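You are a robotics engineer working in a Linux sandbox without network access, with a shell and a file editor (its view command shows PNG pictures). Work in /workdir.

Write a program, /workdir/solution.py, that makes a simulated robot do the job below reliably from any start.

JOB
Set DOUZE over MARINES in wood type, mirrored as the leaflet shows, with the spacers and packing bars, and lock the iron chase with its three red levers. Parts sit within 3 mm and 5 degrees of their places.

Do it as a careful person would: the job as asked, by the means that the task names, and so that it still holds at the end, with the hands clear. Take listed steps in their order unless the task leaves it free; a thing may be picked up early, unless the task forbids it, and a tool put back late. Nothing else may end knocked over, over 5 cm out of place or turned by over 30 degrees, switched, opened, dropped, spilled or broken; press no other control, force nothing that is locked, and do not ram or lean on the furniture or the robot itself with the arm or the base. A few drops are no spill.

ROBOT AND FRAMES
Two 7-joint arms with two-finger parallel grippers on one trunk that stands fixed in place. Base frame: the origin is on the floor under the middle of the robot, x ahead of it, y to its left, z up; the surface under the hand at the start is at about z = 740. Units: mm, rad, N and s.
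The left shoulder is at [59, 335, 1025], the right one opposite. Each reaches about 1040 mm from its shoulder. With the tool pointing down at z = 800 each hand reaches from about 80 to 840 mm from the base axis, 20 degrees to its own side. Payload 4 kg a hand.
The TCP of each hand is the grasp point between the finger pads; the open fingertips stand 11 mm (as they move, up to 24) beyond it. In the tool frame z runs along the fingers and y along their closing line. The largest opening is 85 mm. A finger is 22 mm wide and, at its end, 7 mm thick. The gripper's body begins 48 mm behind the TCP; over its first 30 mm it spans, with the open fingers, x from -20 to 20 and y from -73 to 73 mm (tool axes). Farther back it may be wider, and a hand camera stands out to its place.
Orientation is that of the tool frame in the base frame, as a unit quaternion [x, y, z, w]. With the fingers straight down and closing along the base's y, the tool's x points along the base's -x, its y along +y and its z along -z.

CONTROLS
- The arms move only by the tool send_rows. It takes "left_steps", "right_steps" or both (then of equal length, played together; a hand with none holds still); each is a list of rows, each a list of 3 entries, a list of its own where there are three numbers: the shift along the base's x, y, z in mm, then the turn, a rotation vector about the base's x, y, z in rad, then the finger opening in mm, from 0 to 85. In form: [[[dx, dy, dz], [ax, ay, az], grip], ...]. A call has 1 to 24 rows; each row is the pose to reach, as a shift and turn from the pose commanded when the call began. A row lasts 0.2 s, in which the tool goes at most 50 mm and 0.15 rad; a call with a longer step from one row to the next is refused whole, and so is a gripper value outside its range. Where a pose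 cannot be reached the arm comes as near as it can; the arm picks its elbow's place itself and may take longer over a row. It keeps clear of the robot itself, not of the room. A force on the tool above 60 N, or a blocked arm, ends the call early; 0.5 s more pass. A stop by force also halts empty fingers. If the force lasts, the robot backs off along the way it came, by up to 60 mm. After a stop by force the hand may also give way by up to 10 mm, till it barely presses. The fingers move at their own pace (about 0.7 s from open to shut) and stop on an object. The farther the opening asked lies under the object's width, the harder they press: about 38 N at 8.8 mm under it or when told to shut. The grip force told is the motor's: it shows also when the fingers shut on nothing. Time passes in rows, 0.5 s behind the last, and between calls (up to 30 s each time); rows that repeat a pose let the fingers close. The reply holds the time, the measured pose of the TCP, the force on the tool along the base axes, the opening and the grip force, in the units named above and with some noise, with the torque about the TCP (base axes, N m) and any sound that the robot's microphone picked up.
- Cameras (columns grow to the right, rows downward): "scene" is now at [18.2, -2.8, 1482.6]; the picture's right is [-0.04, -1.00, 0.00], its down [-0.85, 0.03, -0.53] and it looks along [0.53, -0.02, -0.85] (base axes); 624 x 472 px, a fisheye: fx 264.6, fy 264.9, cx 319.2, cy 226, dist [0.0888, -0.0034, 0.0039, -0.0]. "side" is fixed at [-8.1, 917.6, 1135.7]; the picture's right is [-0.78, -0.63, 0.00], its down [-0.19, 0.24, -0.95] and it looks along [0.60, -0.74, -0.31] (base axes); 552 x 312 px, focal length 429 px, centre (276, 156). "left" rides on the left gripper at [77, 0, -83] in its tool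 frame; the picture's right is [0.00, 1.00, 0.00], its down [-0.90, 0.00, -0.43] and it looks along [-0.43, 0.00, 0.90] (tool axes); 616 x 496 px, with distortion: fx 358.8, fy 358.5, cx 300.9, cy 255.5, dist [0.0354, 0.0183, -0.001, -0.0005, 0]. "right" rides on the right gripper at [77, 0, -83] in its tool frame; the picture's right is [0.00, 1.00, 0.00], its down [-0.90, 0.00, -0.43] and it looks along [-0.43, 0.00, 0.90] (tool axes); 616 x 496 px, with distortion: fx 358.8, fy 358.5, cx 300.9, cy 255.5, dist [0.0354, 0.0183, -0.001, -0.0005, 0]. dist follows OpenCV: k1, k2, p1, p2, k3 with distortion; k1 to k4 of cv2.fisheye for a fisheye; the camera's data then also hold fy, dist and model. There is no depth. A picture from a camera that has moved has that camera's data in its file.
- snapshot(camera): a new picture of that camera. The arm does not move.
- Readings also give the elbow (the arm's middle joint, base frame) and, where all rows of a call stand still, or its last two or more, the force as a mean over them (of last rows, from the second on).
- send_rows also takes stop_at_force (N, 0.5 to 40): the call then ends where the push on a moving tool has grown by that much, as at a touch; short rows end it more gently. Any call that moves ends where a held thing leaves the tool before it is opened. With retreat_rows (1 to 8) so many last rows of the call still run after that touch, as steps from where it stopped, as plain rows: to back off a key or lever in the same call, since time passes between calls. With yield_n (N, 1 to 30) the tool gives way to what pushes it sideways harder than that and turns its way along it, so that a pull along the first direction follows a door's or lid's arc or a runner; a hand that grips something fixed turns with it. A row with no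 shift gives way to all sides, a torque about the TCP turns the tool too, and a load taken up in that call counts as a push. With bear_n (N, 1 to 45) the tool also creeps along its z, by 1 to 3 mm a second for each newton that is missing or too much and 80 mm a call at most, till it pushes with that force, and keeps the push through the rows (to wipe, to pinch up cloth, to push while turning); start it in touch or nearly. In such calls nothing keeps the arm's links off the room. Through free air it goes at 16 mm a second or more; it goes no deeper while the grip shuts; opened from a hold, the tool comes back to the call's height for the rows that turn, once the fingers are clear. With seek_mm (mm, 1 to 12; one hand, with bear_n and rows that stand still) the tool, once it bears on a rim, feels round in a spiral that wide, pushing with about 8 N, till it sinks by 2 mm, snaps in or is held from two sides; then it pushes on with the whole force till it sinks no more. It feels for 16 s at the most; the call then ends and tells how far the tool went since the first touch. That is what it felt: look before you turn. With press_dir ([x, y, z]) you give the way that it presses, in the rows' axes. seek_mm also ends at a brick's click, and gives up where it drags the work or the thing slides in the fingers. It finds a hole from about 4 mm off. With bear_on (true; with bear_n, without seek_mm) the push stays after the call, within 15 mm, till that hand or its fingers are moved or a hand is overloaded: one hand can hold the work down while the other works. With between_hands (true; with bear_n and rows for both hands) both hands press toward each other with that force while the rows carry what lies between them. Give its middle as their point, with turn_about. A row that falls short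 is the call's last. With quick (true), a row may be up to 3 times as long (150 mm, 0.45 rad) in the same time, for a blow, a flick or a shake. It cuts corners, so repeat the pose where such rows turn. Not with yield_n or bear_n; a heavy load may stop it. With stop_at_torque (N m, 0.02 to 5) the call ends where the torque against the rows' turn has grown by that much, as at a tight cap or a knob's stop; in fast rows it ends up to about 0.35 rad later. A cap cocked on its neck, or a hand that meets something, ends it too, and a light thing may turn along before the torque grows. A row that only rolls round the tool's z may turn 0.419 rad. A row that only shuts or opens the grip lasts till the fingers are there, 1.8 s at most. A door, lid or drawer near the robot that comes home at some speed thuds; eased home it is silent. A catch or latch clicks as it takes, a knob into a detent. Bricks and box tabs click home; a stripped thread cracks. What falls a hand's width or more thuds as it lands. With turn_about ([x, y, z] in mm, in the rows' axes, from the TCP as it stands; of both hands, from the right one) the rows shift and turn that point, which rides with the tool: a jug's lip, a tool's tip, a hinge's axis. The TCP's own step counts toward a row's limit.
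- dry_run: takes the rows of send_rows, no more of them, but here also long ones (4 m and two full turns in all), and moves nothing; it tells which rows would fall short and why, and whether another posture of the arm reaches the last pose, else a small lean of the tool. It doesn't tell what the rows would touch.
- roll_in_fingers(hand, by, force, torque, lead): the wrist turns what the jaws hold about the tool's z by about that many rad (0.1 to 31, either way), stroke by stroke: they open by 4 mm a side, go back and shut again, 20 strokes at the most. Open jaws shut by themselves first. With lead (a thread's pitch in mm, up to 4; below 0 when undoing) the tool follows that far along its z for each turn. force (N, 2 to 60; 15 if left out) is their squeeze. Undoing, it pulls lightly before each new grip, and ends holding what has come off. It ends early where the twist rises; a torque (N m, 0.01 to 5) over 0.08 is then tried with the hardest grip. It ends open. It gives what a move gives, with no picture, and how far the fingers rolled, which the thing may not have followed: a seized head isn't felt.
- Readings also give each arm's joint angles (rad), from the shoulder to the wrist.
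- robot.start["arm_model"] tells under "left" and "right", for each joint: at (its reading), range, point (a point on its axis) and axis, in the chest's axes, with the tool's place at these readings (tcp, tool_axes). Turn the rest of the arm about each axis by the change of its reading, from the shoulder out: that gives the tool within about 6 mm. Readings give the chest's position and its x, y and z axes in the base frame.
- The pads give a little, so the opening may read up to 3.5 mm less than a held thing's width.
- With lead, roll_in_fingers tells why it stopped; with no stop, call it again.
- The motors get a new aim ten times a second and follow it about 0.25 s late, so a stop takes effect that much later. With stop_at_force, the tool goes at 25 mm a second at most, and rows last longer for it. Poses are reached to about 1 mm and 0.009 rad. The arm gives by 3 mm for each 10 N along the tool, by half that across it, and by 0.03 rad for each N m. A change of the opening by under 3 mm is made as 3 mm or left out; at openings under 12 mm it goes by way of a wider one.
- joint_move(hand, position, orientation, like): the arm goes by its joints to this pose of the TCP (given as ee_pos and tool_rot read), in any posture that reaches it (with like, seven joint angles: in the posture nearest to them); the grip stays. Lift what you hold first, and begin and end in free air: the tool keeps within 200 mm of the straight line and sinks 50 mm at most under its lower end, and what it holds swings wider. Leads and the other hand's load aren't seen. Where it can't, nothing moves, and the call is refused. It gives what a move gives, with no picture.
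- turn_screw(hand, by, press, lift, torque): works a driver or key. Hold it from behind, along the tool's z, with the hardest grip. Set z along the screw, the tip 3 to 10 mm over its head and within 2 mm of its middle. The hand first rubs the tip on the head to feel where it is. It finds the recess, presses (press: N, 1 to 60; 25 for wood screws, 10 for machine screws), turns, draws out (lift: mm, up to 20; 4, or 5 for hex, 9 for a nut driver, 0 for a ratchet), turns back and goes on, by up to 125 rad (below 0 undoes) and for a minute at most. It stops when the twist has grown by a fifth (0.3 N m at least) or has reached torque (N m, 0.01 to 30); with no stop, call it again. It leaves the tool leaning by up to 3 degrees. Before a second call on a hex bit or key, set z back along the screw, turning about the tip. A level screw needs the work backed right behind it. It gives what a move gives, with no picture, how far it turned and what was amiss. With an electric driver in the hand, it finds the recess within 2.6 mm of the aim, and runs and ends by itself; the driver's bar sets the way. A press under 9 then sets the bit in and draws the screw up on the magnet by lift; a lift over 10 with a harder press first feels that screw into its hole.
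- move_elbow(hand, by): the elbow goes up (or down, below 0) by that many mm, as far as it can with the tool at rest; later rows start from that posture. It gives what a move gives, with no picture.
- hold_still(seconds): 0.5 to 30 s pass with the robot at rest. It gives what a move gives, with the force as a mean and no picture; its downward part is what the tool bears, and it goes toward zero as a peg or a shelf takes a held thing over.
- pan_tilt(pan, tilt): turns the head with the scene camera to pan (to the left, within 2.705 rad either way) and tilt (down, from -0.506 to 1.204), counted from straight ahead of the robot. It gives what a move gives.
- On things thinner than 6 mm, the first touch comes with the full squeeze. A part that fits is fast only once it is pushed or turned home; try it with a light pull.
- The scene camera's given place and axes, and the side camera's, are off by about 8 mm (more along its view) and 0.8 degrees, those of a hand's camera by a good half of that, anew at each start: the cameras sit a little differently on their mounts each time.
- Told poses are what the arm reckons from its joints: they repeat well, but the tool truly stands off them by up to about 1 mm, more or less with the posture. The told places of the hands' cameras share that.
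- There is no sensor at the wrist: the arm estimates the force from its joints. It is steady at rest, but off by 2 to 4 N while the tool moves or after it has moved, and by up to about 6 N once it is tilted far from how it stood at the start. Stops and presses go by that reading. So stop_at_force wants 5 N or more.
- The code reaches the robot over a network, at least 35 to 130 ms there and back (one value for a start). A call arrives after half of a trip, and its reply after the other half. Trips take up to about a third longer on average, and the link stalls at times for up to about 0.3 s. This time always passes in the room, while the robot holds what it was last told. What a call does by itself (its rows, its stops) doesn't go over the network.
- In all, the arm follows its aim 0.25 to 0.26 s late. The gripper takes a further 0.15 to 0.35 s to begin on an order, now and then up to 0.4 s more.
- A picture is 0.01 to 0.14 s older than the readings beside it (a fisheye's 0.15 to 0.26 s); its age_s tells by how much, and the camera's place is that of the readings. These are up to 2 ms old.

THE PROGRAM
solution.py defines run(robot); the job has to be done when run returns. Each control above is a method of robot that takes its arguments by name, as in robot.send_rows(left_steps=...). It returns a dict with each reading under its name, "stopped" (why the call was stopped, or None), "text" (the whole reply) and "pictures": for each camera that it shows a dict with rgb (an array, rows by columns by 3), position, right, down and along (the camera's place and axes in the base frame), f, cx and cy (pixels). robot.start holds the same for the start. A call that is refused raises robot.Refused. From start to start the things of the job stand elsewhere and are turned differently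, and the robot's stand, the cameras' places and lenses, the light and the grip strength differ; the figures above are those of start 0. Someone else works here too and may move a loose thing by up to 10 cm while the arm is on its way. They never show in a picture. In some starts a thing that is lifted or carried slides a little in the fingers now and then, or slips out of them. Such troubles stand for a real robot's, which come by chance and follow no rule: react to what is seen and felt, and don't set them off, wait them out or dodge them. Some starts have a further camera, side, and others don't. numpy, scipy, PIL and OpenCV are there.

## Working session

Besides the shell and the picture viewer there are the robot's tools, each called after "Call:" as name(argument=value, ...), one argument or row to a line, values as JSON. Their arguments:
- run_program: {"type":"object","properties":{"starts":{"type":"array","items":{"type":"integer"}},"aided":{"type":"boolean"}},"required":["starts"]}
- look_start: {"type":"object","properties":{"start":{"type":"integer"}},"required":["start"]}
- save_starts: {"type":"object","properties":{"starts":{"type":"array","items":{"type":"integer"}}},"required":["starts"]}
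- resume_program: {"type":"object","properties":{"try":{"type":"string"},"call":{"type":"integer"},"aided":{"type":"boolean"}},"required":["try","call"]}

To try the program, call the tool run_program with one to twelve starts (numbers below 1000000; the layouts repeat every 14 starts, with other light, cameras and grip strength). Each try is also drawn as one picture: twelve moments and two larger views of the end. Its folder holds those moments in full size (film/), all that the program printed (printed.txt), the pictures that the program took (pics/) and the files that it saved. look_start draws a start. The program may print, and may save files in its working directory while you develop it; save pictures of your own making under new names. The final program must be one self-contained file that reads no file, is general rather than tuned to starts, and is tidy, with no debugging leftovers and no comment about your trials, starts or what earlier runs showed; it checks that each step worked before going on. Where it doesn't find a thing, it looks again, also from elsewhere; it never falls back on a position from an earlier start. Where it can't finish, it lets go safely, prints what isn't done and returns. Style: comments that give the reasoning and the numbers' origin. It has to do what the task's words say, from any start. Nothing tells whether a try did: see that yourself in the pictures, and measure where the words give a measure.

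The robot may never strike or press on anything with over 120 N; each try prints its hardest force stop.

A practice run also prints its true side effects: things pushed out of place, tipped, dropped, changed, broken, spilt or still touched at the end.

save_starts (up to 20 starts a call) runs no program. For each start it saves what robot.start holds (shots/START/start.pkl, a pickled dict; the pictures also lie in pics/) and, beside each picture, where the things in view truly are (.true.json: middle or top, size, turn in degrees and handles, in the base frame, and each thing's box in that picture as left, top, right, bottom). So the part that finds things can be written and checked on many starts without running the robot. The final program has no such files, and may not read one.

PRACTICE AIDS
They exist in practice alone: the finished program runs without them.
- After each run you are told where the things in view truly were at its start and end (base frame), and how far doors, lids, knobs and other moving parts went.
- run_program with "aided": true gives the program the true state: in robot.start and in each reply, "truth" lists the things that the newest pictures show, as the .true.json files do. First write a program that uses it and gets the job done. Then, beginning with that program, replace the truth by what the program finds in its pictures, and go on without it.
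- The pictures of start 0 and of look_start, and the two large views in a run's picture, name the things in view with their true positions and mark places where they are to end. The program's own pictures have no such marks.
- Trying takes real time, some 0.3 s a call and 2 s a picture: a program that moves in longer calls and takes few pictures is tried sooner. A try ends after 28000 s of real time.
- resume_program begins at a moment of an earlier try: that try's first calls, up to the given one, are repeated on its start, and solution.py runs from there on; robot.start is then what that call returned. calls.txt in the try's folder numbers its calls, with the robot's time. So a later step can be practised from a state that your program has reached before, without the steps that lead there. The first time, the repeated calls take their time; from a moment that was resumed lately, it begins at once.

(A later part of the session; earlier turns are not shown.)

```bash
cd /workdir && cat src/h_plan.py
```

```text
# ------------------------------------------------------------------- the forme

# The leaflet's order: line by line from the far rail, each from the right rail on,
# and last the short bar against the ends of the lines.
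LINES = (("spacer", *"DOUZE", "spacer"), ("strip",), tuple("MARINES"), ("long bar",))
NEEDED = {"short bar", *itertools.chain(*LINES)}
HALF_TURN = turn(z=np.pi)


@dataclass(frozen=True)
class Slot:
    kind: str
    u: float
    v: float

    def pose(self, chase, du=0.0, dv=0.0):
        return chase.pose @ shift(self.u + du, self.v + dv, SIZES[self.kind][2] / 2)

    def error(self, chase, part):
        """How far a part lies from this slot, along u and v, and how far it is turned."""
        local = inverse(self.pose(chase)) @ part.pose
        twist = yaw_of(local)
        return local[:2, 3], wrap(twist) if len(senses(self.kind)) == 1 else wrap(2 * twist) / 2

    def within_pushing(self, chase, part):
        """Whether a part lies on the stone so that pushes can bring it into this slot."""
        error, twist = self.error(chase, part)
        return (part.upright and abs(part.bottom - chase.pose[2, 3]) < 3 and abs(twist) < 0.3
                and error.min() > -3 and error.min() < 16 and error.max() < 45)

    def slack(self):
        """How far off it may be left, along u and v. The cams close up the bars' last 6 mm."""
        return np.array({"short bar": (5.5, 2.0), "long bar": (2.0, 5.5)}.get(self.kind, (2.0, 2.0)))

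    def ways(self):
        """How the part can be set down with room for the fingers: the axis they close
        along (0 for u), where they grip along the other, how far short of the slot
        (du, dv) it lands, and a cost. A finger needs 13 mm, 2.5 to let go and some to spare."""
        if self.kind == "strip":
            return [(1, grip, (6, 22), abs(grip) / 100) for grip in (0, 25, -25, 50, -50)]
        # The cams leave no room beside the bars, so each is held by the end that
        # sticks out past the type, and then pushed in lengthwise.
        if self.kind == "long bar":
            return [(1, 85, (21, 3), 0)]
        if self.kind == "short bar":
            return [(0, 36, (3, 33), 0)]
        sideways = [(0, 0, (21, 7), 0.15), (0, 5, (21, 7), 0.3), (0, 5, (19, 8), 0.4)]
        if self.v < 36:
            return [(1, 2, (7, 21), 0), *sideways, (0, 3, (21, 13), 0.6)]
        # In the second line the cams leave no room to push from the near side, save
        # for R and S if they land beyond the levers' tips.
        return sideways + [(1, 2, (17, 19), 1.5), (0, 3, (21, 13), 0.6)] * (self.kind in ("R", "S"))


def forme():
    slots, v = [], 0
    for line in LINES:
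        u = 0
        for kind in line:
            width, depth, _ = SIZES[kind]
            slots.append(Slot(kind, u + width / 2, v + depth / 2))
            u += width
        v += depth
    width, depth, _ = SIZES["short bar"]
    return slots + [Slot("short bar", u + width / 2, depth / 2)]


SLOTS = forme()
STOCK = Counter([*(slot.kind for slot in SLOTS), "C", "P"])


def senses(kind):
    """The turns that leave a part looking the same."""
    return [np.eye(4)] if kind in GLYPHS and kind not in "INO" else [np.eye(4), HALF_TURN]


# -------------------------------------------------------- planning a hand's work

LIFT = 62.0             # over the table: clear of the levers and of letters on the stone (43 mm)
HOVER = 87.0            # over a grasp: from here the hand's camera shows the part
RELEASE = 5.0           # the fingers open by this much to let go
TIP_HEIGHT = 3.0        # over the floor; the arm's height is known to about 1 mm
LEANS = np.radians((0, 10, -10, 20, -20, 30, -30, 40, -40))
STEEP_LEANS = np.radians((0, 12, -12, 24, -24, 35, -35, 45, -45, 55, -55))
SKEW = np.radians(25)   # by so much the shutting pads may have to turn a part


@dataclass
class Transfer:
    """One pick and place."""
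    arm: Arm
    part: Box
    pick: np.ndarray        # the hand's pose as it grips
    hold: np.ndarray        # the part's pose in the tool frame from then on
    width: float            # of the part between the fingers
    cost: float
    slant: float = 0.0      # how much wider it may seem to pads that do not lie flat on it
    opening: float = None   # of the fingers on the way in
    place: np.ndarray = None
    release: float = None   # the opening to let go
    sidle: tuple = (0, 0, 0)    # the way it is slid over the stone before that
    onward: object = None   # the other hand's transfer, if the place is in the air

    @property
    def landed(self):
        return self.part.at(self.place @ self.hold)

    @property
    def holds(self):
        """Whether the part is between the fingers; the pads may give by 3.5 mm."""
        return -3.5 < self.arm.gap - self.width < 2 + self.slant


def grasp(part, closing, along, lean, cant=0.0):
    """The hand's pose to take a part across a level direction, off its middle by some
    way. A lean about that direction keeps the pads flat on the part; a cant to the
    side does not."""
    width = width_along(part, closing)
    fingers, closing = apply(turn(*np.cross(UP, closing) * cant) @ turn(*closing * lean), [-UP, closing])
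    pose = np.eye(4)
    pose[:3, :3] = np.stack([np.cross(closing, fingers), closing, fingers], 1)
    tip = TIP_HEIGHT + PAD_WIDTH / 2 * abs(pose[2, 0]) + (width / 2 + 14) * abs(closing[2])
    held = (tip + min(part.height, 20)) / 2       # the middle of what the pads cover
    point = np.r_[part.centre[:2], part.bottom + held] + along
    pose[:3, 3] = point + fingers * ((tip - held) / fingers[2] - tip_reach(width))
    return pose


def width_along(part, direction):
    return float(np.abs(direction @ part.pose[:3, :3]) @ part.size)


def hand_room(bench, pose, gap, floor, without=None):
    """The hand's least distance from the things that stand above a floor."""
    points = apply(pose, hand_points(round(gap)))
    if points[:, 2].min() < floor + 1:
        return -1.0
    return clearance(points, bench.obstacles(floor, without))


def part_room(bench, part, without):
    return clearance(part.surface(), bench.obstacles(part.bottom, without))


def awkwardness(arm, pose):
    """A cost for leaning, for crossing to the other side, for the last bit of reach, and
    for being like a pose that has brought this arm trouble."""
    radius, bearing, _, _, *lean = arm.posture(pose)
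    return (2 * np.hypot(*lean) + 0.5 * max(-arm.sign * bearing, 0) + max(radius - 660, 0) / 200
            + arm.misgivings(pose))


def fit_fingers(bench, transfer):
    """Choose the opening that leaves the fingers most room between the part and its
    neighbours. Tells whether that is enough; being tight adds to the cost."""
    rooms = []
    for spare in (14, 10, 7):       # both fingers' distance from the part, together
        opening = min(transfer.width + transfer.slant + spare, OPEN)
        rooms.append((hand_room(bench, transfer.pick, opening, bench.floor_under(transfer.part.centre)),
                      opening))
        if not -3 < rooms[-1][0] < spare / 2 - 2:
            break
    room, transfer.opening = max(rooms)
    transfer.cost += 0.3 * max(5 - room, 0)
    return room > 1.5


def best_transfer(bench, options, also=lambda transfer: True):
    """The cheapest transfer that keeps clear at both ends."""
    best = None
    for option in sorted(options, key=lambda option: option.cost):
        if best and option.cost >= best.cost:
            break
        if option.opening or fit_fingers(bench, option):
            part, floor = option.part, bench.floor_under(option.landed.centre)
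            room = min(part_room(bench, option.landed, part),
                       hand_room(bench, option.place, option.release, floor, part))
            option.cost += 0.4 * max(4 - room, 0)
            if (room > 1.5 and (not best or option.cost < best.cost)
                    and hand_room(bench, shift(*option.sidle) @ option.place, option.release, floor, part) > 1.5
                    and also(option)):
                best = option
    return best


def plan_setting(bench, arms, part, slot):
    """A transfer that lands an upright part in the chase, ready to be pushed into its slot."""
    chase, options = bench.chase, []
    for axis, grip, short, cost in slot.ways():
        landed, width = part.at(slot.pose(chase, *short)), part.size[axis]
        if part_room(bench, landed, part) < 1.5:
            continue
        # A short way is slid on the side where no finger is; the last 2.5 mm by feel.
        sidle = -chase.pose[:3, 1 - axis] * (short[1 - axis] - 2.5) * (short[1 - axis] < 10)
        for flip, lean, sense in itertools.product((1, -1), LEANS, senses(part.kind)):
            place = grasp(landed, flip * chase.pose[:3, axis], grip * chase.pose[:3, 1 - axis], lean)
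            hold = inverse(place) @ landed.pose
            pick = part.pose @ sense @ inverse(hold)
            # A hand that already hovers there has had its close look.
            options += [Transfer(arm, part, pick, hold, width,
                                 cost + awkwardness(arm, pick) + awkwardness(arm, place) / 2
                                 + min(apart(raised(pick, HOVER), arm.pose), 30) / 100,
                                 place=place, release=width + RELEASE, sidle=sidle)
                        for arm in arms if arm.reaches(pick, place, raised(pick, HOVER), raised(place, LIFT))]
    return best_transfer(bench, options)


def grips(bench, arms, part, dearest=np.inf):
    """The ways to take a part where it lies, the easy ones first. Where it is far out or
    hemmed in, the hand leans far over, or grips high up, or comes canted or askew and
    squares the part up as it shuts. A tilted part is taken with the hand tilted alike."""
    level = about(part.centre, part.levelling)
    flat, ways = part.at(level @ part.pose), []
    spare = min(flat.height, 20) - TIP_HEIGHT - 4       # the pads need 4 mm of the part's height
    for axis, flip in itertools.product(range(3), (1, -1)):
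        width = part.size[axis]
        if abs(flat.pose[2, axis]) < 0.5 and width < OPEN - 5:
            closing = flip * flat.pose[:3, axis]
            end = np.cross(UP, closing) * max(width_along(flat, np.cross(UP, closing)) / 2 - 6, 7)
            # Canted more, it would be let go at over two thirds of the angle at which it topples.
            most = min(np.arcsin(spare / (width + 14)), np.arctan2(width, flat.height) * 2 / 3)
            ways += [(2 * abs(lean) + 2 * abs(cant) + 1.5 * rise + 4 * abs(skew) + 0.5 * abs(share),
                      closing, width, end * share + UP * spare * rise, lean, most * cant, skew)
                     for lean, (cant, rise), skew, share in itertools.product(
                         STEEP_LEANS, ((0, 0), (0.6, 0), (-0.6, 0), (1, 0), (-1, 0), (0, 0.5), (0, 1)),
                         (0, SKEW, -SKEW), (0, 0.5, -0.5, 1, -1))]
    for cost, closing, width, along, lean, cant, skew in sorted(ways, key=lambda way: way[0]):
        if cost > dearest:
            return
        square = grasp(flat, closing, along, lean, cant)
        spin = inverse(level) @ about(part.centre + along, turn(z=skew))
        pick = spin @ square
        slant = (width + PAD_WIDTH * abs(np.sin(skew))) / np.cos(skew) - width + 12 * abs(np.sin(cant))
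        for arm in arms:
            if arm.reaches(pick, raised(pick, HOVER)):
                grip = Transfer(arm, part, pick, inverse(square) @ flat.pose, width,
                                cost + awkwardness(arm, pick) - 2 * abs(lean), slant)
                if fit_fingers(bench, grip) and not (
                        skew and part_room(bench, part.at(spin @ flat.pose), part) < 1):
                    yield grip


def free_spots(bench, part):
    """Places on the table before the chase with the most room round them, nearest first."""
    things = [box for box in bench.things(part) if box.kind != "rail"]
    middle = bench.chase.middle - STONE_HEIGHT * UP
    spots = middle + np.array(list(itertools.product(range(-290, -59, 23), range(-400, 401, 25), [0])))
    room = np.min([box.distance(spots + 10 * UP) for box in things], axis=0)
    wanted = max(part.size) / 2 + 60
    order = np.argsort(np.maximum(wanted - room, 0) + np.linalg.norm(spots - part.centre, axis=1) / 40
                       + np.maximum(400 - spots[:, 0], 0) / 3)
    chosen = []
    for spot in spots[order]:
        if all(np.linalg.norm(spot - other) > 90 for other in chosen + [part.centre]):
            chosen.append(spot)
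            if len(chosen) == 4:
                break
    return chosen


def landings(grip, spots, roll=np.eye(4)):
    """The transfers that set a gripped part down on these spots, after a roll."""
    arm, hold = grip.arm, grip.hold
    hand = roll @ grip.pick
    if (hand @ hold)[2, 2] < -0.5 and grip.part.kind not in GLYPHS:
        hold = hold @ turn(x=np.pi)         # a plain part has no upside
    resting = grip.part.at(hand @ hold)
    for (rank, spot), yaw in itertools.product(enumerate(spots), np.radians(np.arange(0, 360, 45))):
        place = shift(*spot + UP * resting.height / 2) @ turn(z=yaw) @ shift(*-resting.centre) @ hand
        if arm.reaches(place, raised(place, LIFT)):
            yield replace(grip, hold=hold, place=place, release=grip.opening,
                          cost=grip.cost + awkwardness(arm, place) / 2 + 0.15 * rank)


def first_fit(bench, offers, also=lambda transfer: True):
    """The best transfer from the first few offers that hold any; each offer is a grip's
    landings."""
    offers = filter(None, map(list, offers))
    for _ in range(8):
        if best := best_transfer(bench, itertools.chain(*itertools.islice(offers, 6)), also):
            return best
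    return None


def plan_shifting(bench, arms, part, also=lambda transfer: True):
    """A transfer to a free spot of the table, for a part that is hemmed in, far out or
    lying on something."""
    spots = free_spots(bench, part)
    return first_fit(bench, (landings(grip, spots, part.levelling)
                             for grip in grips(bench, arms, part)), also)


def plan_rolling(bench, arms, part):
    """A transfer that gives a fallen part a quarter turn toward upright: it is taken with
    the hand leaning far to one side and set down with the hand leaning to the other."""
    def offers():
        for grip, way in itertools.product(grips(bench, arms, part, 2.5), (1, -1)):
            roll = turn(*grip.pick[:3, 1] * way * np.pi / 2)
            up = (roll @ part.pose)[2, 2]
            if (not grip.slant and (roll @ grip.pick)[2, 2] < -0.5
                    and (up if part.kind in GLYPHS else abs(up)) > part.pose[2, 2] + 0.5):
                yield landings(grip, spots, roll)
    spots = free_spots(bench, part)
    return first_fit(bench, offers())


MEETING = shift(450, 0, TABLE_Z + 190)      # in easy reach of both hands
STANDOFF = shift(z=-60)                     # a hand comes and goes along its fingers there


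def plan_handover(bench, arms, part):
    """A long bar that lies flat cannot be gripped from end to end and rolled. So one hand
    holds it up, canted by 45 degrees, and the other takes it canted the other way."""
    spots = free_spots(bench, part)
    for give, flip, closing in itertools.product(grips(bench, arms, part, 0.3), (0, np.pi), (1, -1)):
        taker = next(arm for arm in arms if arm is not give.arm)
        cant = turn(x=-give.arm.sign * np.pi / 4)
        place = MEETING @ cant @ turn(z=flip) @ DOWN
        bar = part.at(place @ give.hold)
        level = about(bar.centre, cant)
        end = np.copysign(65, bar.centre[0] - place[0, 3])
        pick = inverse(level) @ raised(grasp(bar.at(level @ bar.pose), closing * np.array([0, 1.0, 0]),
                                             np.array([end, 0, 0]), 0), 2)
        if (abs((pick - place)[0, 3]) > 90 and give.arm.reaches(place, place @ STANDOFF)
                and taker.reaches(pick, pick @ STANDOFF)):
            take = Transfer(taker, part, pick, inverse(pick) @ bar.pose, min(part.size), 0,
                            opening=min(part.size) + 24)
            if onward := best_transfer(bench, landings(take, spots, cant)):
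                return replace(give, place=place, release=give.width + 24, onward=onward)
    return None


def plan_advancing(bench, arms, part, slot):
    """A transfer from where a part lies that gets the job further."""
    if not bench.lies_flat(part):
        return None
    if part.upright:
        return plan_setting(bench, arms, part, slot)
    return (plan_handover if max(part.size) > OPEN else plan_rolling)(bench, arms, part)


def plan_fetching(bench, arms, parts, slot):
    """The next transfer that brings one of these parts nearer to its slot. If none can go
    on from where it lies, one goes to a better place, or a neighbour makes room."""
    def staging(bench, part):
        verdicts = {}       # many grips lead to the same landing

        def leads_on(option):
            key = tuple(np.round(option.landed.pose, 1).flat)
            if key not in verdicts:
                verdicts[key] = bool(plan_advancing(bench.without(part), arms, option.landed, slot))
            return verdicts[key]
        return plan_shifting(bench, arms, part, leads_on)
    # Whatever has fallen into the chase is in the way there, so it is used or taken out first.
    for part in bench.loose:
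        if part.kind in NEEDED and bench.floor_under(part.centre) == bench.stone_z:
            if part.kind == slot.kind:
                parts = [part]
            elif transfer := plan_shifting(bench, arms, part):
                return transfer
    direct = [transfer for part in parts if (transfer := plan_advancing(bench, arms, part, slot))]
    if direct:
        return min(direct, key=lambda transfer: transfer.cost)
    for part in parts:
        if transfer := staging(bench, part):
            return transfer
    for part, other in itertools.product(parts, bench.loose):
        if other is not part and other.kind in NEEDED and clearance(part.surface(), [other]) < 30:
            if staging(bench.without(other), part) and (transfer := plan_shifting(bench, arms, other)):
                return transfer
    raise Setback(f"no way to take the {slot.kind}")


@dataclass
class Push:
    arm: Arm
    start: np.ndarray
    direction: np.ndarray
    distance: float         # from the start until the part is where it is wanted


RUN_UP = 4.0


def plan_push(bench, arms, part, direction, distance):
    """A push with the flat side of the shut fingertips, low and on the middle of the face
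    if there is room, else from above the rails and cams."""
    across, floor = np.cross(UP, direction), part.bottom
    face = np.r_[part.centre[:2], floor] - direction * width_along(part, direction) / 2
    pads = np.vstack([box.surface(3.0) for box in finger_boxes(SHUT) if box.kind == "pad"])
    options = []
    for flip, ahead, aside in itertools.product((0, np.pi), np.radians((0, 8, 16, 24)),
                                                np.radians((0, 10, -10))):
        pose = turn(x=aside, y=-ahead) @ turn(z=np.arctan2(*direction[1::-1]) + flip) @ DOWN
        if pose[:3, 2] @ direction < -0.03:      # a trailing tip would push at the top edge
            continue
        points = apply(pose, pads)
        end_face = points[pads[:, 2] == pads[:, 2].max()]
        edge = end_face[end_face @ direction > (end_face @ direction).max() - 1].mean(0)
        lead = np.r_[edge[:2], points[:, 2].min()]
        for height, side in itertools.product((2.5, RAIL_HEIGHT + 1.5), (0, 3, -3, 6, -6)):
            # Pushed higher up than its own length, a part would topple.
            if height + edge[2] - lead[2] > min(14.5, 0.8 * width_along(part, direction)):
                continue
            start = shift(*face - RUN_UP * direction + side * across + height * UP - lead) @ pose
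            end = shift(*direction * (RUN_UP + distance)) @ start
            options += [(awkwardness(arm, start) + 0.1 * abs(side) + 0.05 * height
                         + np.linalg.norm(start[:3, 3] - arm.pose[:3, 3]).clip(0, 300) / 500
                         + 0.05 * abs(arm.posture(start)[3] - arm.posture(arm.pose)[3]),
                         Push(arm, start, direction, RUN_UP + distance))
                        for arm in arms if arm.reaches(end, raised(start, LIFT))]
    best = (np.inf, None)
    for cost, push in sorted(options, key=lambda option: option[0]):
        if cost >= best[0]:
            break
        # At the end the fingers may well touch the neighbours too.
        room = min(hand_room(bench, shift(*direction * way) @ push.start, SHUT, floor, part)
                   for way in np.linspace(0, max(push.distance - 4, 0), 4))
        if room > 1.2:
            best = min(best, (cost + 0.4 * max(3.5 - room, 0), push), key=lambda option: option[0])
    return best[1]


LEVER_GRIP = 30.0       # from the pivot; the pads' 14 mm then stay on the lever


def plan_swing(bench, arms, index):
    """An arm, and a function that gives its hand's pose for the lever at any angle."""
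    chase, options = bench.chase, []
    pads = np.vstack([box.surface(3.0) for box in finger_boxes(SHUT) if box.kind == "pad"])
    for flip, ahead in itertools.product((0, np.pi), np.radians((0, 7, 14))):
        def pose_at(turned, flip=flip, ahead=ahead):
            frame = chase.lever_frame(index, turned)
            pose = turn(y=-ahead) @ turn(z=yaw_of(frame) + np.pi / 2 + flip) @ DOWN
            points = apply(pose, pads)
            low = points[points[:, 2] < points[:, 2].min() + 8] @ frame[:3, :3]
            lead = [low[:, 0].mean(), low[:, 1].max(), low[:, 2].min()]
            return shift(*apply(frame, np.subtract([LEVER_GRIP, -LEVER_WIDTH / 2, LEVER_TOP - 7.5],
                                                   lead))) @ pose
        path = [pose_at(turned) for turned in np.linspace(-0.3, LEVER_SWING + 0.35, 12)]
        options += [(max(awkwardness(arm, pose) for pose in path), arm, pose_at) for arm in arms
                    if arm.reaches(*path, raised(path[0], LIFT), raised(path[-1], LIFT))
                    and np.ptp([arm.posture(pose)[3] for pose in path]) < np.pi]
    if not options:
        raise Stuck("a lever is out of reach")
    return min(options, key=lambda option: option[0])[1:]
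```

```bash
cd /workdir && sed -n 1,330p src/i_job.py
```

```text
# ---------------------------------------------------------------------- the job

SIGHT = np.array([0.0, -0.2, 1.0]) / np.hypot(0.2, 1.0)     # in the picture, above the fingers
FIELD = (0.65, 0.3)     # how far from there the picture is free, as tangents across and up


class Job:
    def __init__(self, robot):
        self.robot = robot
        self.arms = [Arm(robot, "left"), Arm(robot, "right")]
        self.bench = None
        self.focus = None       # where the part in work was last known to be
        self.errand = None      # the arm that last set out, and its goal
        self.stubborn = set()   # slots whose parts pushing does not bring home

    # ------------------------------------------------------------ getting about

    def aloft(self, arm, pose, height=LIFT):
        """The pose, lifted if need be until hand and load clear all that lies about."""
        lowest = apply(pose, arm.bulk())[:, 2].min()
        return raised(pose, max(self.bench.table_z + height - lowest, 0))

    def go(self, arm, goal):
        """Straight up, and then over to the goal."""
        start = self.aloft(arm, arm.pose)
        climb = between(arm.pose, start, 12) if start[2, 3] > arm.pose[2, 3] + 2 else []
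        path = climb + arm.route(start, goal, self.bench.things())
        arm.mind_wall(goal)
        arm.follow(path)

    def park(self, arm):
        """Draw a hand back to its own side, out of the other's way and the head's view."""
        if apart(arm.rest, arm.pose) > 20:
            self.go(arm, arm.rest)

    def travel(self, arm, goal, grip=None):
        for other in self.arms:
            if other is not arm:
                self.park(other)
        if grip is not None:
            # The fingers must not change their opening among the parts.
            if self.aloft(arm, arm.pose)[2, 3] > arm.pose[2, 3] + 18:
                arm.move((self.aloft(arm, arm.pose), 12))
            arm.grip = grip
        self.errand = arm, goal
        self.go(arm, goal)

    def look_at(self, target, distance, arms=None, yaws=None, extent=(), sidestep=0.0):
        """A picture of a spot, and of the points of its extent, from as nearly straight
        above as a hand can get. A sidestep twists the hand from where it is, for a
        second look from another side and out of the glare."""
        options, points = [], np.vstack([target, *extent])
        for arm in arms or self.arms:
            outward = np.arctan2(*(target - arm.shoulder)[1::-1])
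            here = arm.posture(arm.pose)
            sight = arm.camera[:3, :3] @ SIGHT
            for yaw, lean in itertools.product(yaws or np.radians(np.arange(0, 360, 30)),
                                               np.radians((0, 12, 24, 36, 48, -15))):
                pose = turn(z=outward) @ turn(y=-lean) @ turn(z=yaw - outward) @ DOWN
                pose = shift(*target - apply(pose, arm.camera[:3, 3] + distance * sight)) @ pose
                if arm.reaches(pose):
                    there = arm.posture(pose)
                    slant = np.arccos(-pose[2, :3] @ sight)
                    seen = apply(inverse(pose @ arm.camera), points)
                    outside = np.abs(seen[:, :2] / seen[:, 2:] - SIGHT[:2]) > FIELD
                    cost = (3 * max(slant, 0.3) + abs(lean) + 0.5 * abs(there[1]) + 2 * outside.any()
                            + (0.2 + sidestep / 2) * abs(abs(there[3] - here[3]) - sidestep)
                            + min(np.linalg.norm((pose - arm.pose)[:3, 3]), 300) / 600)
                    options.append((cost, arm, pose))
        for _, arm, pose in sorted(options, key=lambda option: option[0]):
            hand = apply(pose, arm.bulk())
            ray = np.linspace(apply(pose, arm.camera[:3, 3]), target, 12)
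            if (hand[:, 2].min() > self.bench.table_z + LIFT - 7
                    and clearance(np.vstack([hand, ray]), self.bench.tall) > 15):
                self.travel(arm, pose)
                return arm.look()
        raise Setback("no hand can look at that spot")

    def glance(self, target, distance, **options):
        """The same, or None if no hand gets there."""
        try:
            return self.look_at(target, distance, **options)
        except Setback:
            self.recover()
            return None

    def look_at_parts(self, *parts, sidestep=0.0):
        corners = np.vstack([part.corners() for part in parts])
        low, high = corners.min(0), corners.max(0)
        return self.look_at((low + high) / 2, 180 + 0.35 * max(np.linalg.norm(high - low) - 60, 0),
                            extent=corners, sidestep=sidestep)

    # ---------------------------------------------------------- finding the way

    def overview(self, pan=0.0, tilt=0.85):
        self.robot.pan_tilt(pan=pan, tilt=tilt)
        self.robot.hold_still(seconds=0.5)      # the head's pictures lag by a quarter second
        return View(self.robot.snapshot(camera="scene")["pictures"]["scene"])

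    def find_fixtures(self):
        """What stands on the table, roughly, with the head's camera. Gives the spots
        that look like wood."""
        for arm in self.arms:
            arm.untangle()
        ahead = shift(680, -100, TABLE_Z + STONE_HEIGHT) @ turn(z=np.pi / 2)
        for pan, tilt in ((0.0, 0.85), (0.25, 0.95), (-0.25, 0.75)):
            view = self.overview(pan, tilt)
            chase, chase_score = Chase.find([view], ahead, (240, 320, 0.6))
            leaflet, leaflet_score = find_leaflet(view, chase)
            if min(chase_score, leaflet_score) > 0.45:
                spots, tall = find_patches(view, chase, leaflet)
                self.bench = Bench(chase, [leaflet, *tall])
                for arm in self.arms:
                    arm.wall = chase.middle[1] - WALL
                return np.reshape(spots, (-1, 3))
        raise Stuck("the chase and the leaflet were not found")

    def gauge(self, arm):
        """Seat a hand's camera and find the chase as this arm reckons it."""
        chase = self.bench.chase
        arm.grip = SHUT
        # Turning the hand tells the camera's shift from the chase's; looking from both
        # ends tells the camera's roll from the chase's turn.
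        stations = ((0, 280, 114, 64), (30, 220, 0, 110), (75, 230, 230, 110), (120, 240, 10, 40),
                    (165, 220, 220, 50), (205, 240, 0, 110), (245, 220, 230, 100), (280, 240, 60, 70))
        views = [view for degrees, distance, u, v in stations if (view := self.glance(
            apply(chase.pose, [u, v, 0]), distance, arms=[arm], yaws=[arm.sign * np.radians(degrees)]))]
        pose = locate_chase(views, chase.pose) if len(views) > 3 else None
        if pose is None:
            raise Setback("the pictures of the chase do not agree")
        pose[2, 3] = self.touch_stone(arm, pose)
        arm.mount, pose, _ = calibrate(views, pose)
        arm.tint = Chase(pose).table_tint(views)
        return pose

    def touch_stone(self, arm, chase_pose):
        """The height of the stone, by a touch in the empty middle of the chase."""
        for lean, flip in itertools.product(np.radians((0, 8, 16, 24)), (np.pi, 0)):
            pose = turn(y=-lean) @ turn(z=flip) @ DOWN
            tips = apply(pose, hand_points(SHUT))[:, 2].min()
            pose = shift(*apply(chase_pose, [INNER[0] / 2 + 30 * arm.sign, 65, -tips])) @ pose
            if arm.reaches(pose, raised(pose, 50)):
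                self.travel(arm, raised(pose, 50), SHUT)
                if not (arm.feel(8, (raised(pose, 4), 4)) or arm.feel(7, (raised(pose, -25), 1))):
                    raise Setback("the stone was not felt")
                return apply(arm.pose, hand_points(SHUT))[:, 2].min()
        raise Stuck("the chase is out of reach")

    def get_bearings(self):
        spots = self.find_fixtures()
        poses = [self.persist(3, self.gauge, arm) for arm in self.arms]
        found = [Chase(pose) for pose in poses]
        if np.linalg.norm(found[0].middle - found[1].middle) > 7:      # each arm is true to 2 mm or so
            raise Stuck("the two hands do not agree on where the chase is")
        chase = Chase(poses[0] @ about([INNER[0] / 2, INNER[1] / 2, 0],
                                       turn(z=wrap(yaw_of(poses[1]) - yaw_of(poses[0])) / 2)))
        for arm, own in zip(self.arms, found):
            arm.offset = chase.middle - own.middle
        # The head camera's error is much the same round the chase as at it.
        error = shift(*chase.middle - self.bench.chase.middle)
        self.bench = Bench(chase, [box.at(error @ box.pose) for box in self.bench.tall])
        return apply(error, spots)

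    # -------------------------------------------------------- finding the parts

    def inspect(self, spot, distance, radius, **options):
        """Look at a spot, if a hand can, and note what lies round it."""
        bench = self.bench
        floor = bench.floor_under(spot)
        view = self.glance(np.r_[spot[:2], floor + 10], distance, **options)
        if view:
            if floor == bench.stone_z:
                bench.observe(view, floor, spot, radius)
            bench.observe(view, bench.table_z, spot, radius)
        return view

    def survey(self, spots, enough=lambda: False):
        """Look at all these spots, from right to left, from near enough to read a letter."""
        spots = spots[np.argsort(spots[:, 1])]
        around = np.array(list(itertools.product((-25, 25), (-25, 25), [0])))
        while len(spots) and not enough():
            aim = spots[np.linalg.norm(spots - spots[0], axis=1) < 150].mean(0)
            view = self.inspect(aim, 270, 280)
            if view is None or not view.shows(spots[0] + around).all():
                view = self.inspect(spots[0], 240, 280)
            spots = spots[1:]
            if view is not None and len(spots):
                spots = spots[~view.shows(spots[:, None] + around).all(1)
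                              | (np.linalg.norm(spots - view.eye, axis=1) > 330)
                              | (view.sample(np.float32(view.outline(self.bench.tall)), spots) > 0)]
        self.clear_up(enough)

    def clear_up(self, enough):
        """Look closer, twice if need be, at whatever was not made out or only from afar."""
        for sidestep in (0.0, 2.0):
            for box in sorted(self.bench.loose, key=lambda box: box.centre[1]):
                if not enough() and box in self.bench.loose and (
                        self.bench.doubtful(box) or box.seen_from > 400):
                    long = max(box.size) > 70 or box.seen_from == np.inf
                    self.inspect(box.centre, 270 if long else 200, 170,
                                 extent=box.corners(), sidestep=sidestep)

    def rummage(self, kind, spot):
        """Look from three sides for a part that has fallen on or against other things.
        If it is there, take it out at once, as it hides what lies under it."""
        bench = self.bench
        spot = np.r_[spot[:2], bench.floor_under(spot) + 15]
        views = [view for side in (0, 120, 240) if (view := self.glance(
            spot, 250, yaws=[np.radians(side + degrees) for degrees in (-20, 0, 20)]))]
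        if len(views) < 2:
            return
        known = [bench.chase.stone(), *bench.chase.ironwork(),
                 *itertools.filterfalse(bench.doubtful, bench.parts)]
        part, gain = Scene(views, known, bench.table_z, spot).find(kind, 80)
        if gain > LEAST_GAIN:
            bench.parts = [box for box in bench.parts if not bench.doubtful(box)
                           or clearance(box.surface(), [part]) > 5] + [part]
            self.focus = part.centre
            slot = next(slot for slot in bench.open_slots() if slot.kind == kind)
            try:
                self.carry(plan_fetching(bench, self.arms, [part], slot), slot)
            finally:
                bench.swap(part, None)

    def search(self, kind):
        """Look for a part: round where it last was, on the stone, and at last all over."""
        bench = self.bench

        def found():
            return kind not in bench.note_losses()

        def rummage_at(spots):
            for spot in spots:
                if not found():
                    self.rummage(kind, spot)

        def strays():
            return [box.centre for box in bench.loose if bench.doubtful(box)]
        middle, focus = bench.chase.middle - 10 * UP, self.focus
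        if focus is not None:
            self.survey(focus[None], found)
            self.survey(focus + np.array([[0, -90, 0], [-90, 0, 0], [90, 0, 0], [0, 90, 0]]), found)
            rummage_at([*sorted(strays(), key=lambda spot: np.linalg.norm(spot - focus))[:2], focus])
        if not found():
            self.inspect(middle, 260, 190)
        rummage_at(middle + np.array([[0, -70, 0], [0, 70, 0]]))
        grid = middle + np.array(list(itertools.product(range(-360, 361, 90), range(-600, 601, 100), [0])))
        self.survey(np.array([spot for spot in grid if bench.chase.within_work_area(spot) and
                              clearance(spot[None], bench.standing()) > 10]), found)
        rummage_at(strays())
        if not found():
            raise Stuck(f"the {kind} was not found")

    def refit(self, view, part, least=FAIR_MATCH):
        """Where a part lies by this picture, starting from where it should be; or None."""
        found, score = match(view, part, self.bench.clutter(part))
        if part.slot and 0 < score < GOOD_MATCH:
            # Between neighbours few edges show, and a sheen on the wood can mislead the fit.
            unmoved = Window(view, part, self.bench.clutter(part)).likeness(part.pose)
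            if unmoved > score - 0.1:
                found, score = part, max(unmoved, score)
        return self.bench.swap(part, found) if score > least else None

    def right_way_round(self, view, part):
        """S and Z are nearly the same upside down (Z to 0.3 mm), so it may take more than
        one look until one way fits clearly better."""
        ways, lead = [part, part.at(part.pose @ HALF_TURN)], 0.0
        for looks in range(4):
            if looks:
                view = self.look_at_parts(part, sidestep=1.5)
            scores = [match(view, way, self.bench.clutter(part), (1.5, 0.4))[1] for way in ways]
            lead += scores[0] - scores[1]
            if abs(lead) > 0.005:
                break
        return self.bench.swap(part, ways[int(lead < 0)])

    # ------------------------------------------------------------ moving a part

    def grip(self, transfer):
        """Shut the fingers on a part. Gives its pose in the tool frame."""
        arm, part = transfer.arm, transfer.part
        arm.set_grip(transfer.width - 12)       # 9 mm under the width gives the full grip
        if not transfer.holds:
            arm.set_grip(transfer.opening)
            raise Setback(f"the fingers did not close on the {part.kind}")
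        # The pads have centred the part between them and squared it up.
        missed = apply(inverse(arm.pose), transfer.pick[:3, 3])
        hold = shift(missed[0], 0, missed[2]) @ transfer.hold
        arm.load = apply(hold, box_points(part.size, 12.0))
        return hold

    def take(self, transfer):
        arm, pick = transfer.arm, transfer.pick
        if apart(raised(pick, HOVER), arm.pose) > 10 or arm.grip != transfer.opening:
            self.travel(arm, raised(pick, HOVER), transfer.opening)
        # The fingers come down along the part's own sides, which may be tilted.
        entry, near = (shift(*way * transfer.part.levelling[2, :3]) @ pick for way in (17.5, 6))
        arm.move((raised(entry, 15), 25))
        self.bench.swap(transfer.part, None)
        if arm.feel(9, (entry, 4), (near, 4), (pick, 2)):
            raise Setback("the fingers met something on the way down")
        return self.grip(transfer)

    def hand_over(self, give, hold):
        """Pass the held part to the other hand. Gives its pose in that hand's frame."""
        take = give.onward
        self.travel(give.arm, give.landed.pose @ inverse(hold))
        if not give.holds:
            raise Setback(f"the {give.part.kind} slipped out")
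        take.arm.grip = take.opening
        self.go(take.arm, take.pick @ STANDOFF)
        try:
            if take.arm.feel(9, (take.pick, 3)):
                raise Setback("the fingers met something on the way in")
            hold = self.grip(take)
        except Setback:
            take.arm.move((take.pick @ STANDOFF, 10))
            raise
        give.arm.set_grip(give.release)
        give.arm.load = NO_LOAD
        give.arm.move((give.arm.pose @ STANDOFF, 10))
        return hold

    def lower(self, transfer, place, inward=None):
        """Bring the held part over a place and down until it touches. Tells if it is down.

        A bar has only 3 mm to either side down there, but over the cams there is more
        room. So it comes in farther out, and nudges the type inward before it goes on."""
        arm, legs = transfer.arm, [(raised(place, 4), 4), (raised(place, -1), 1)]
```

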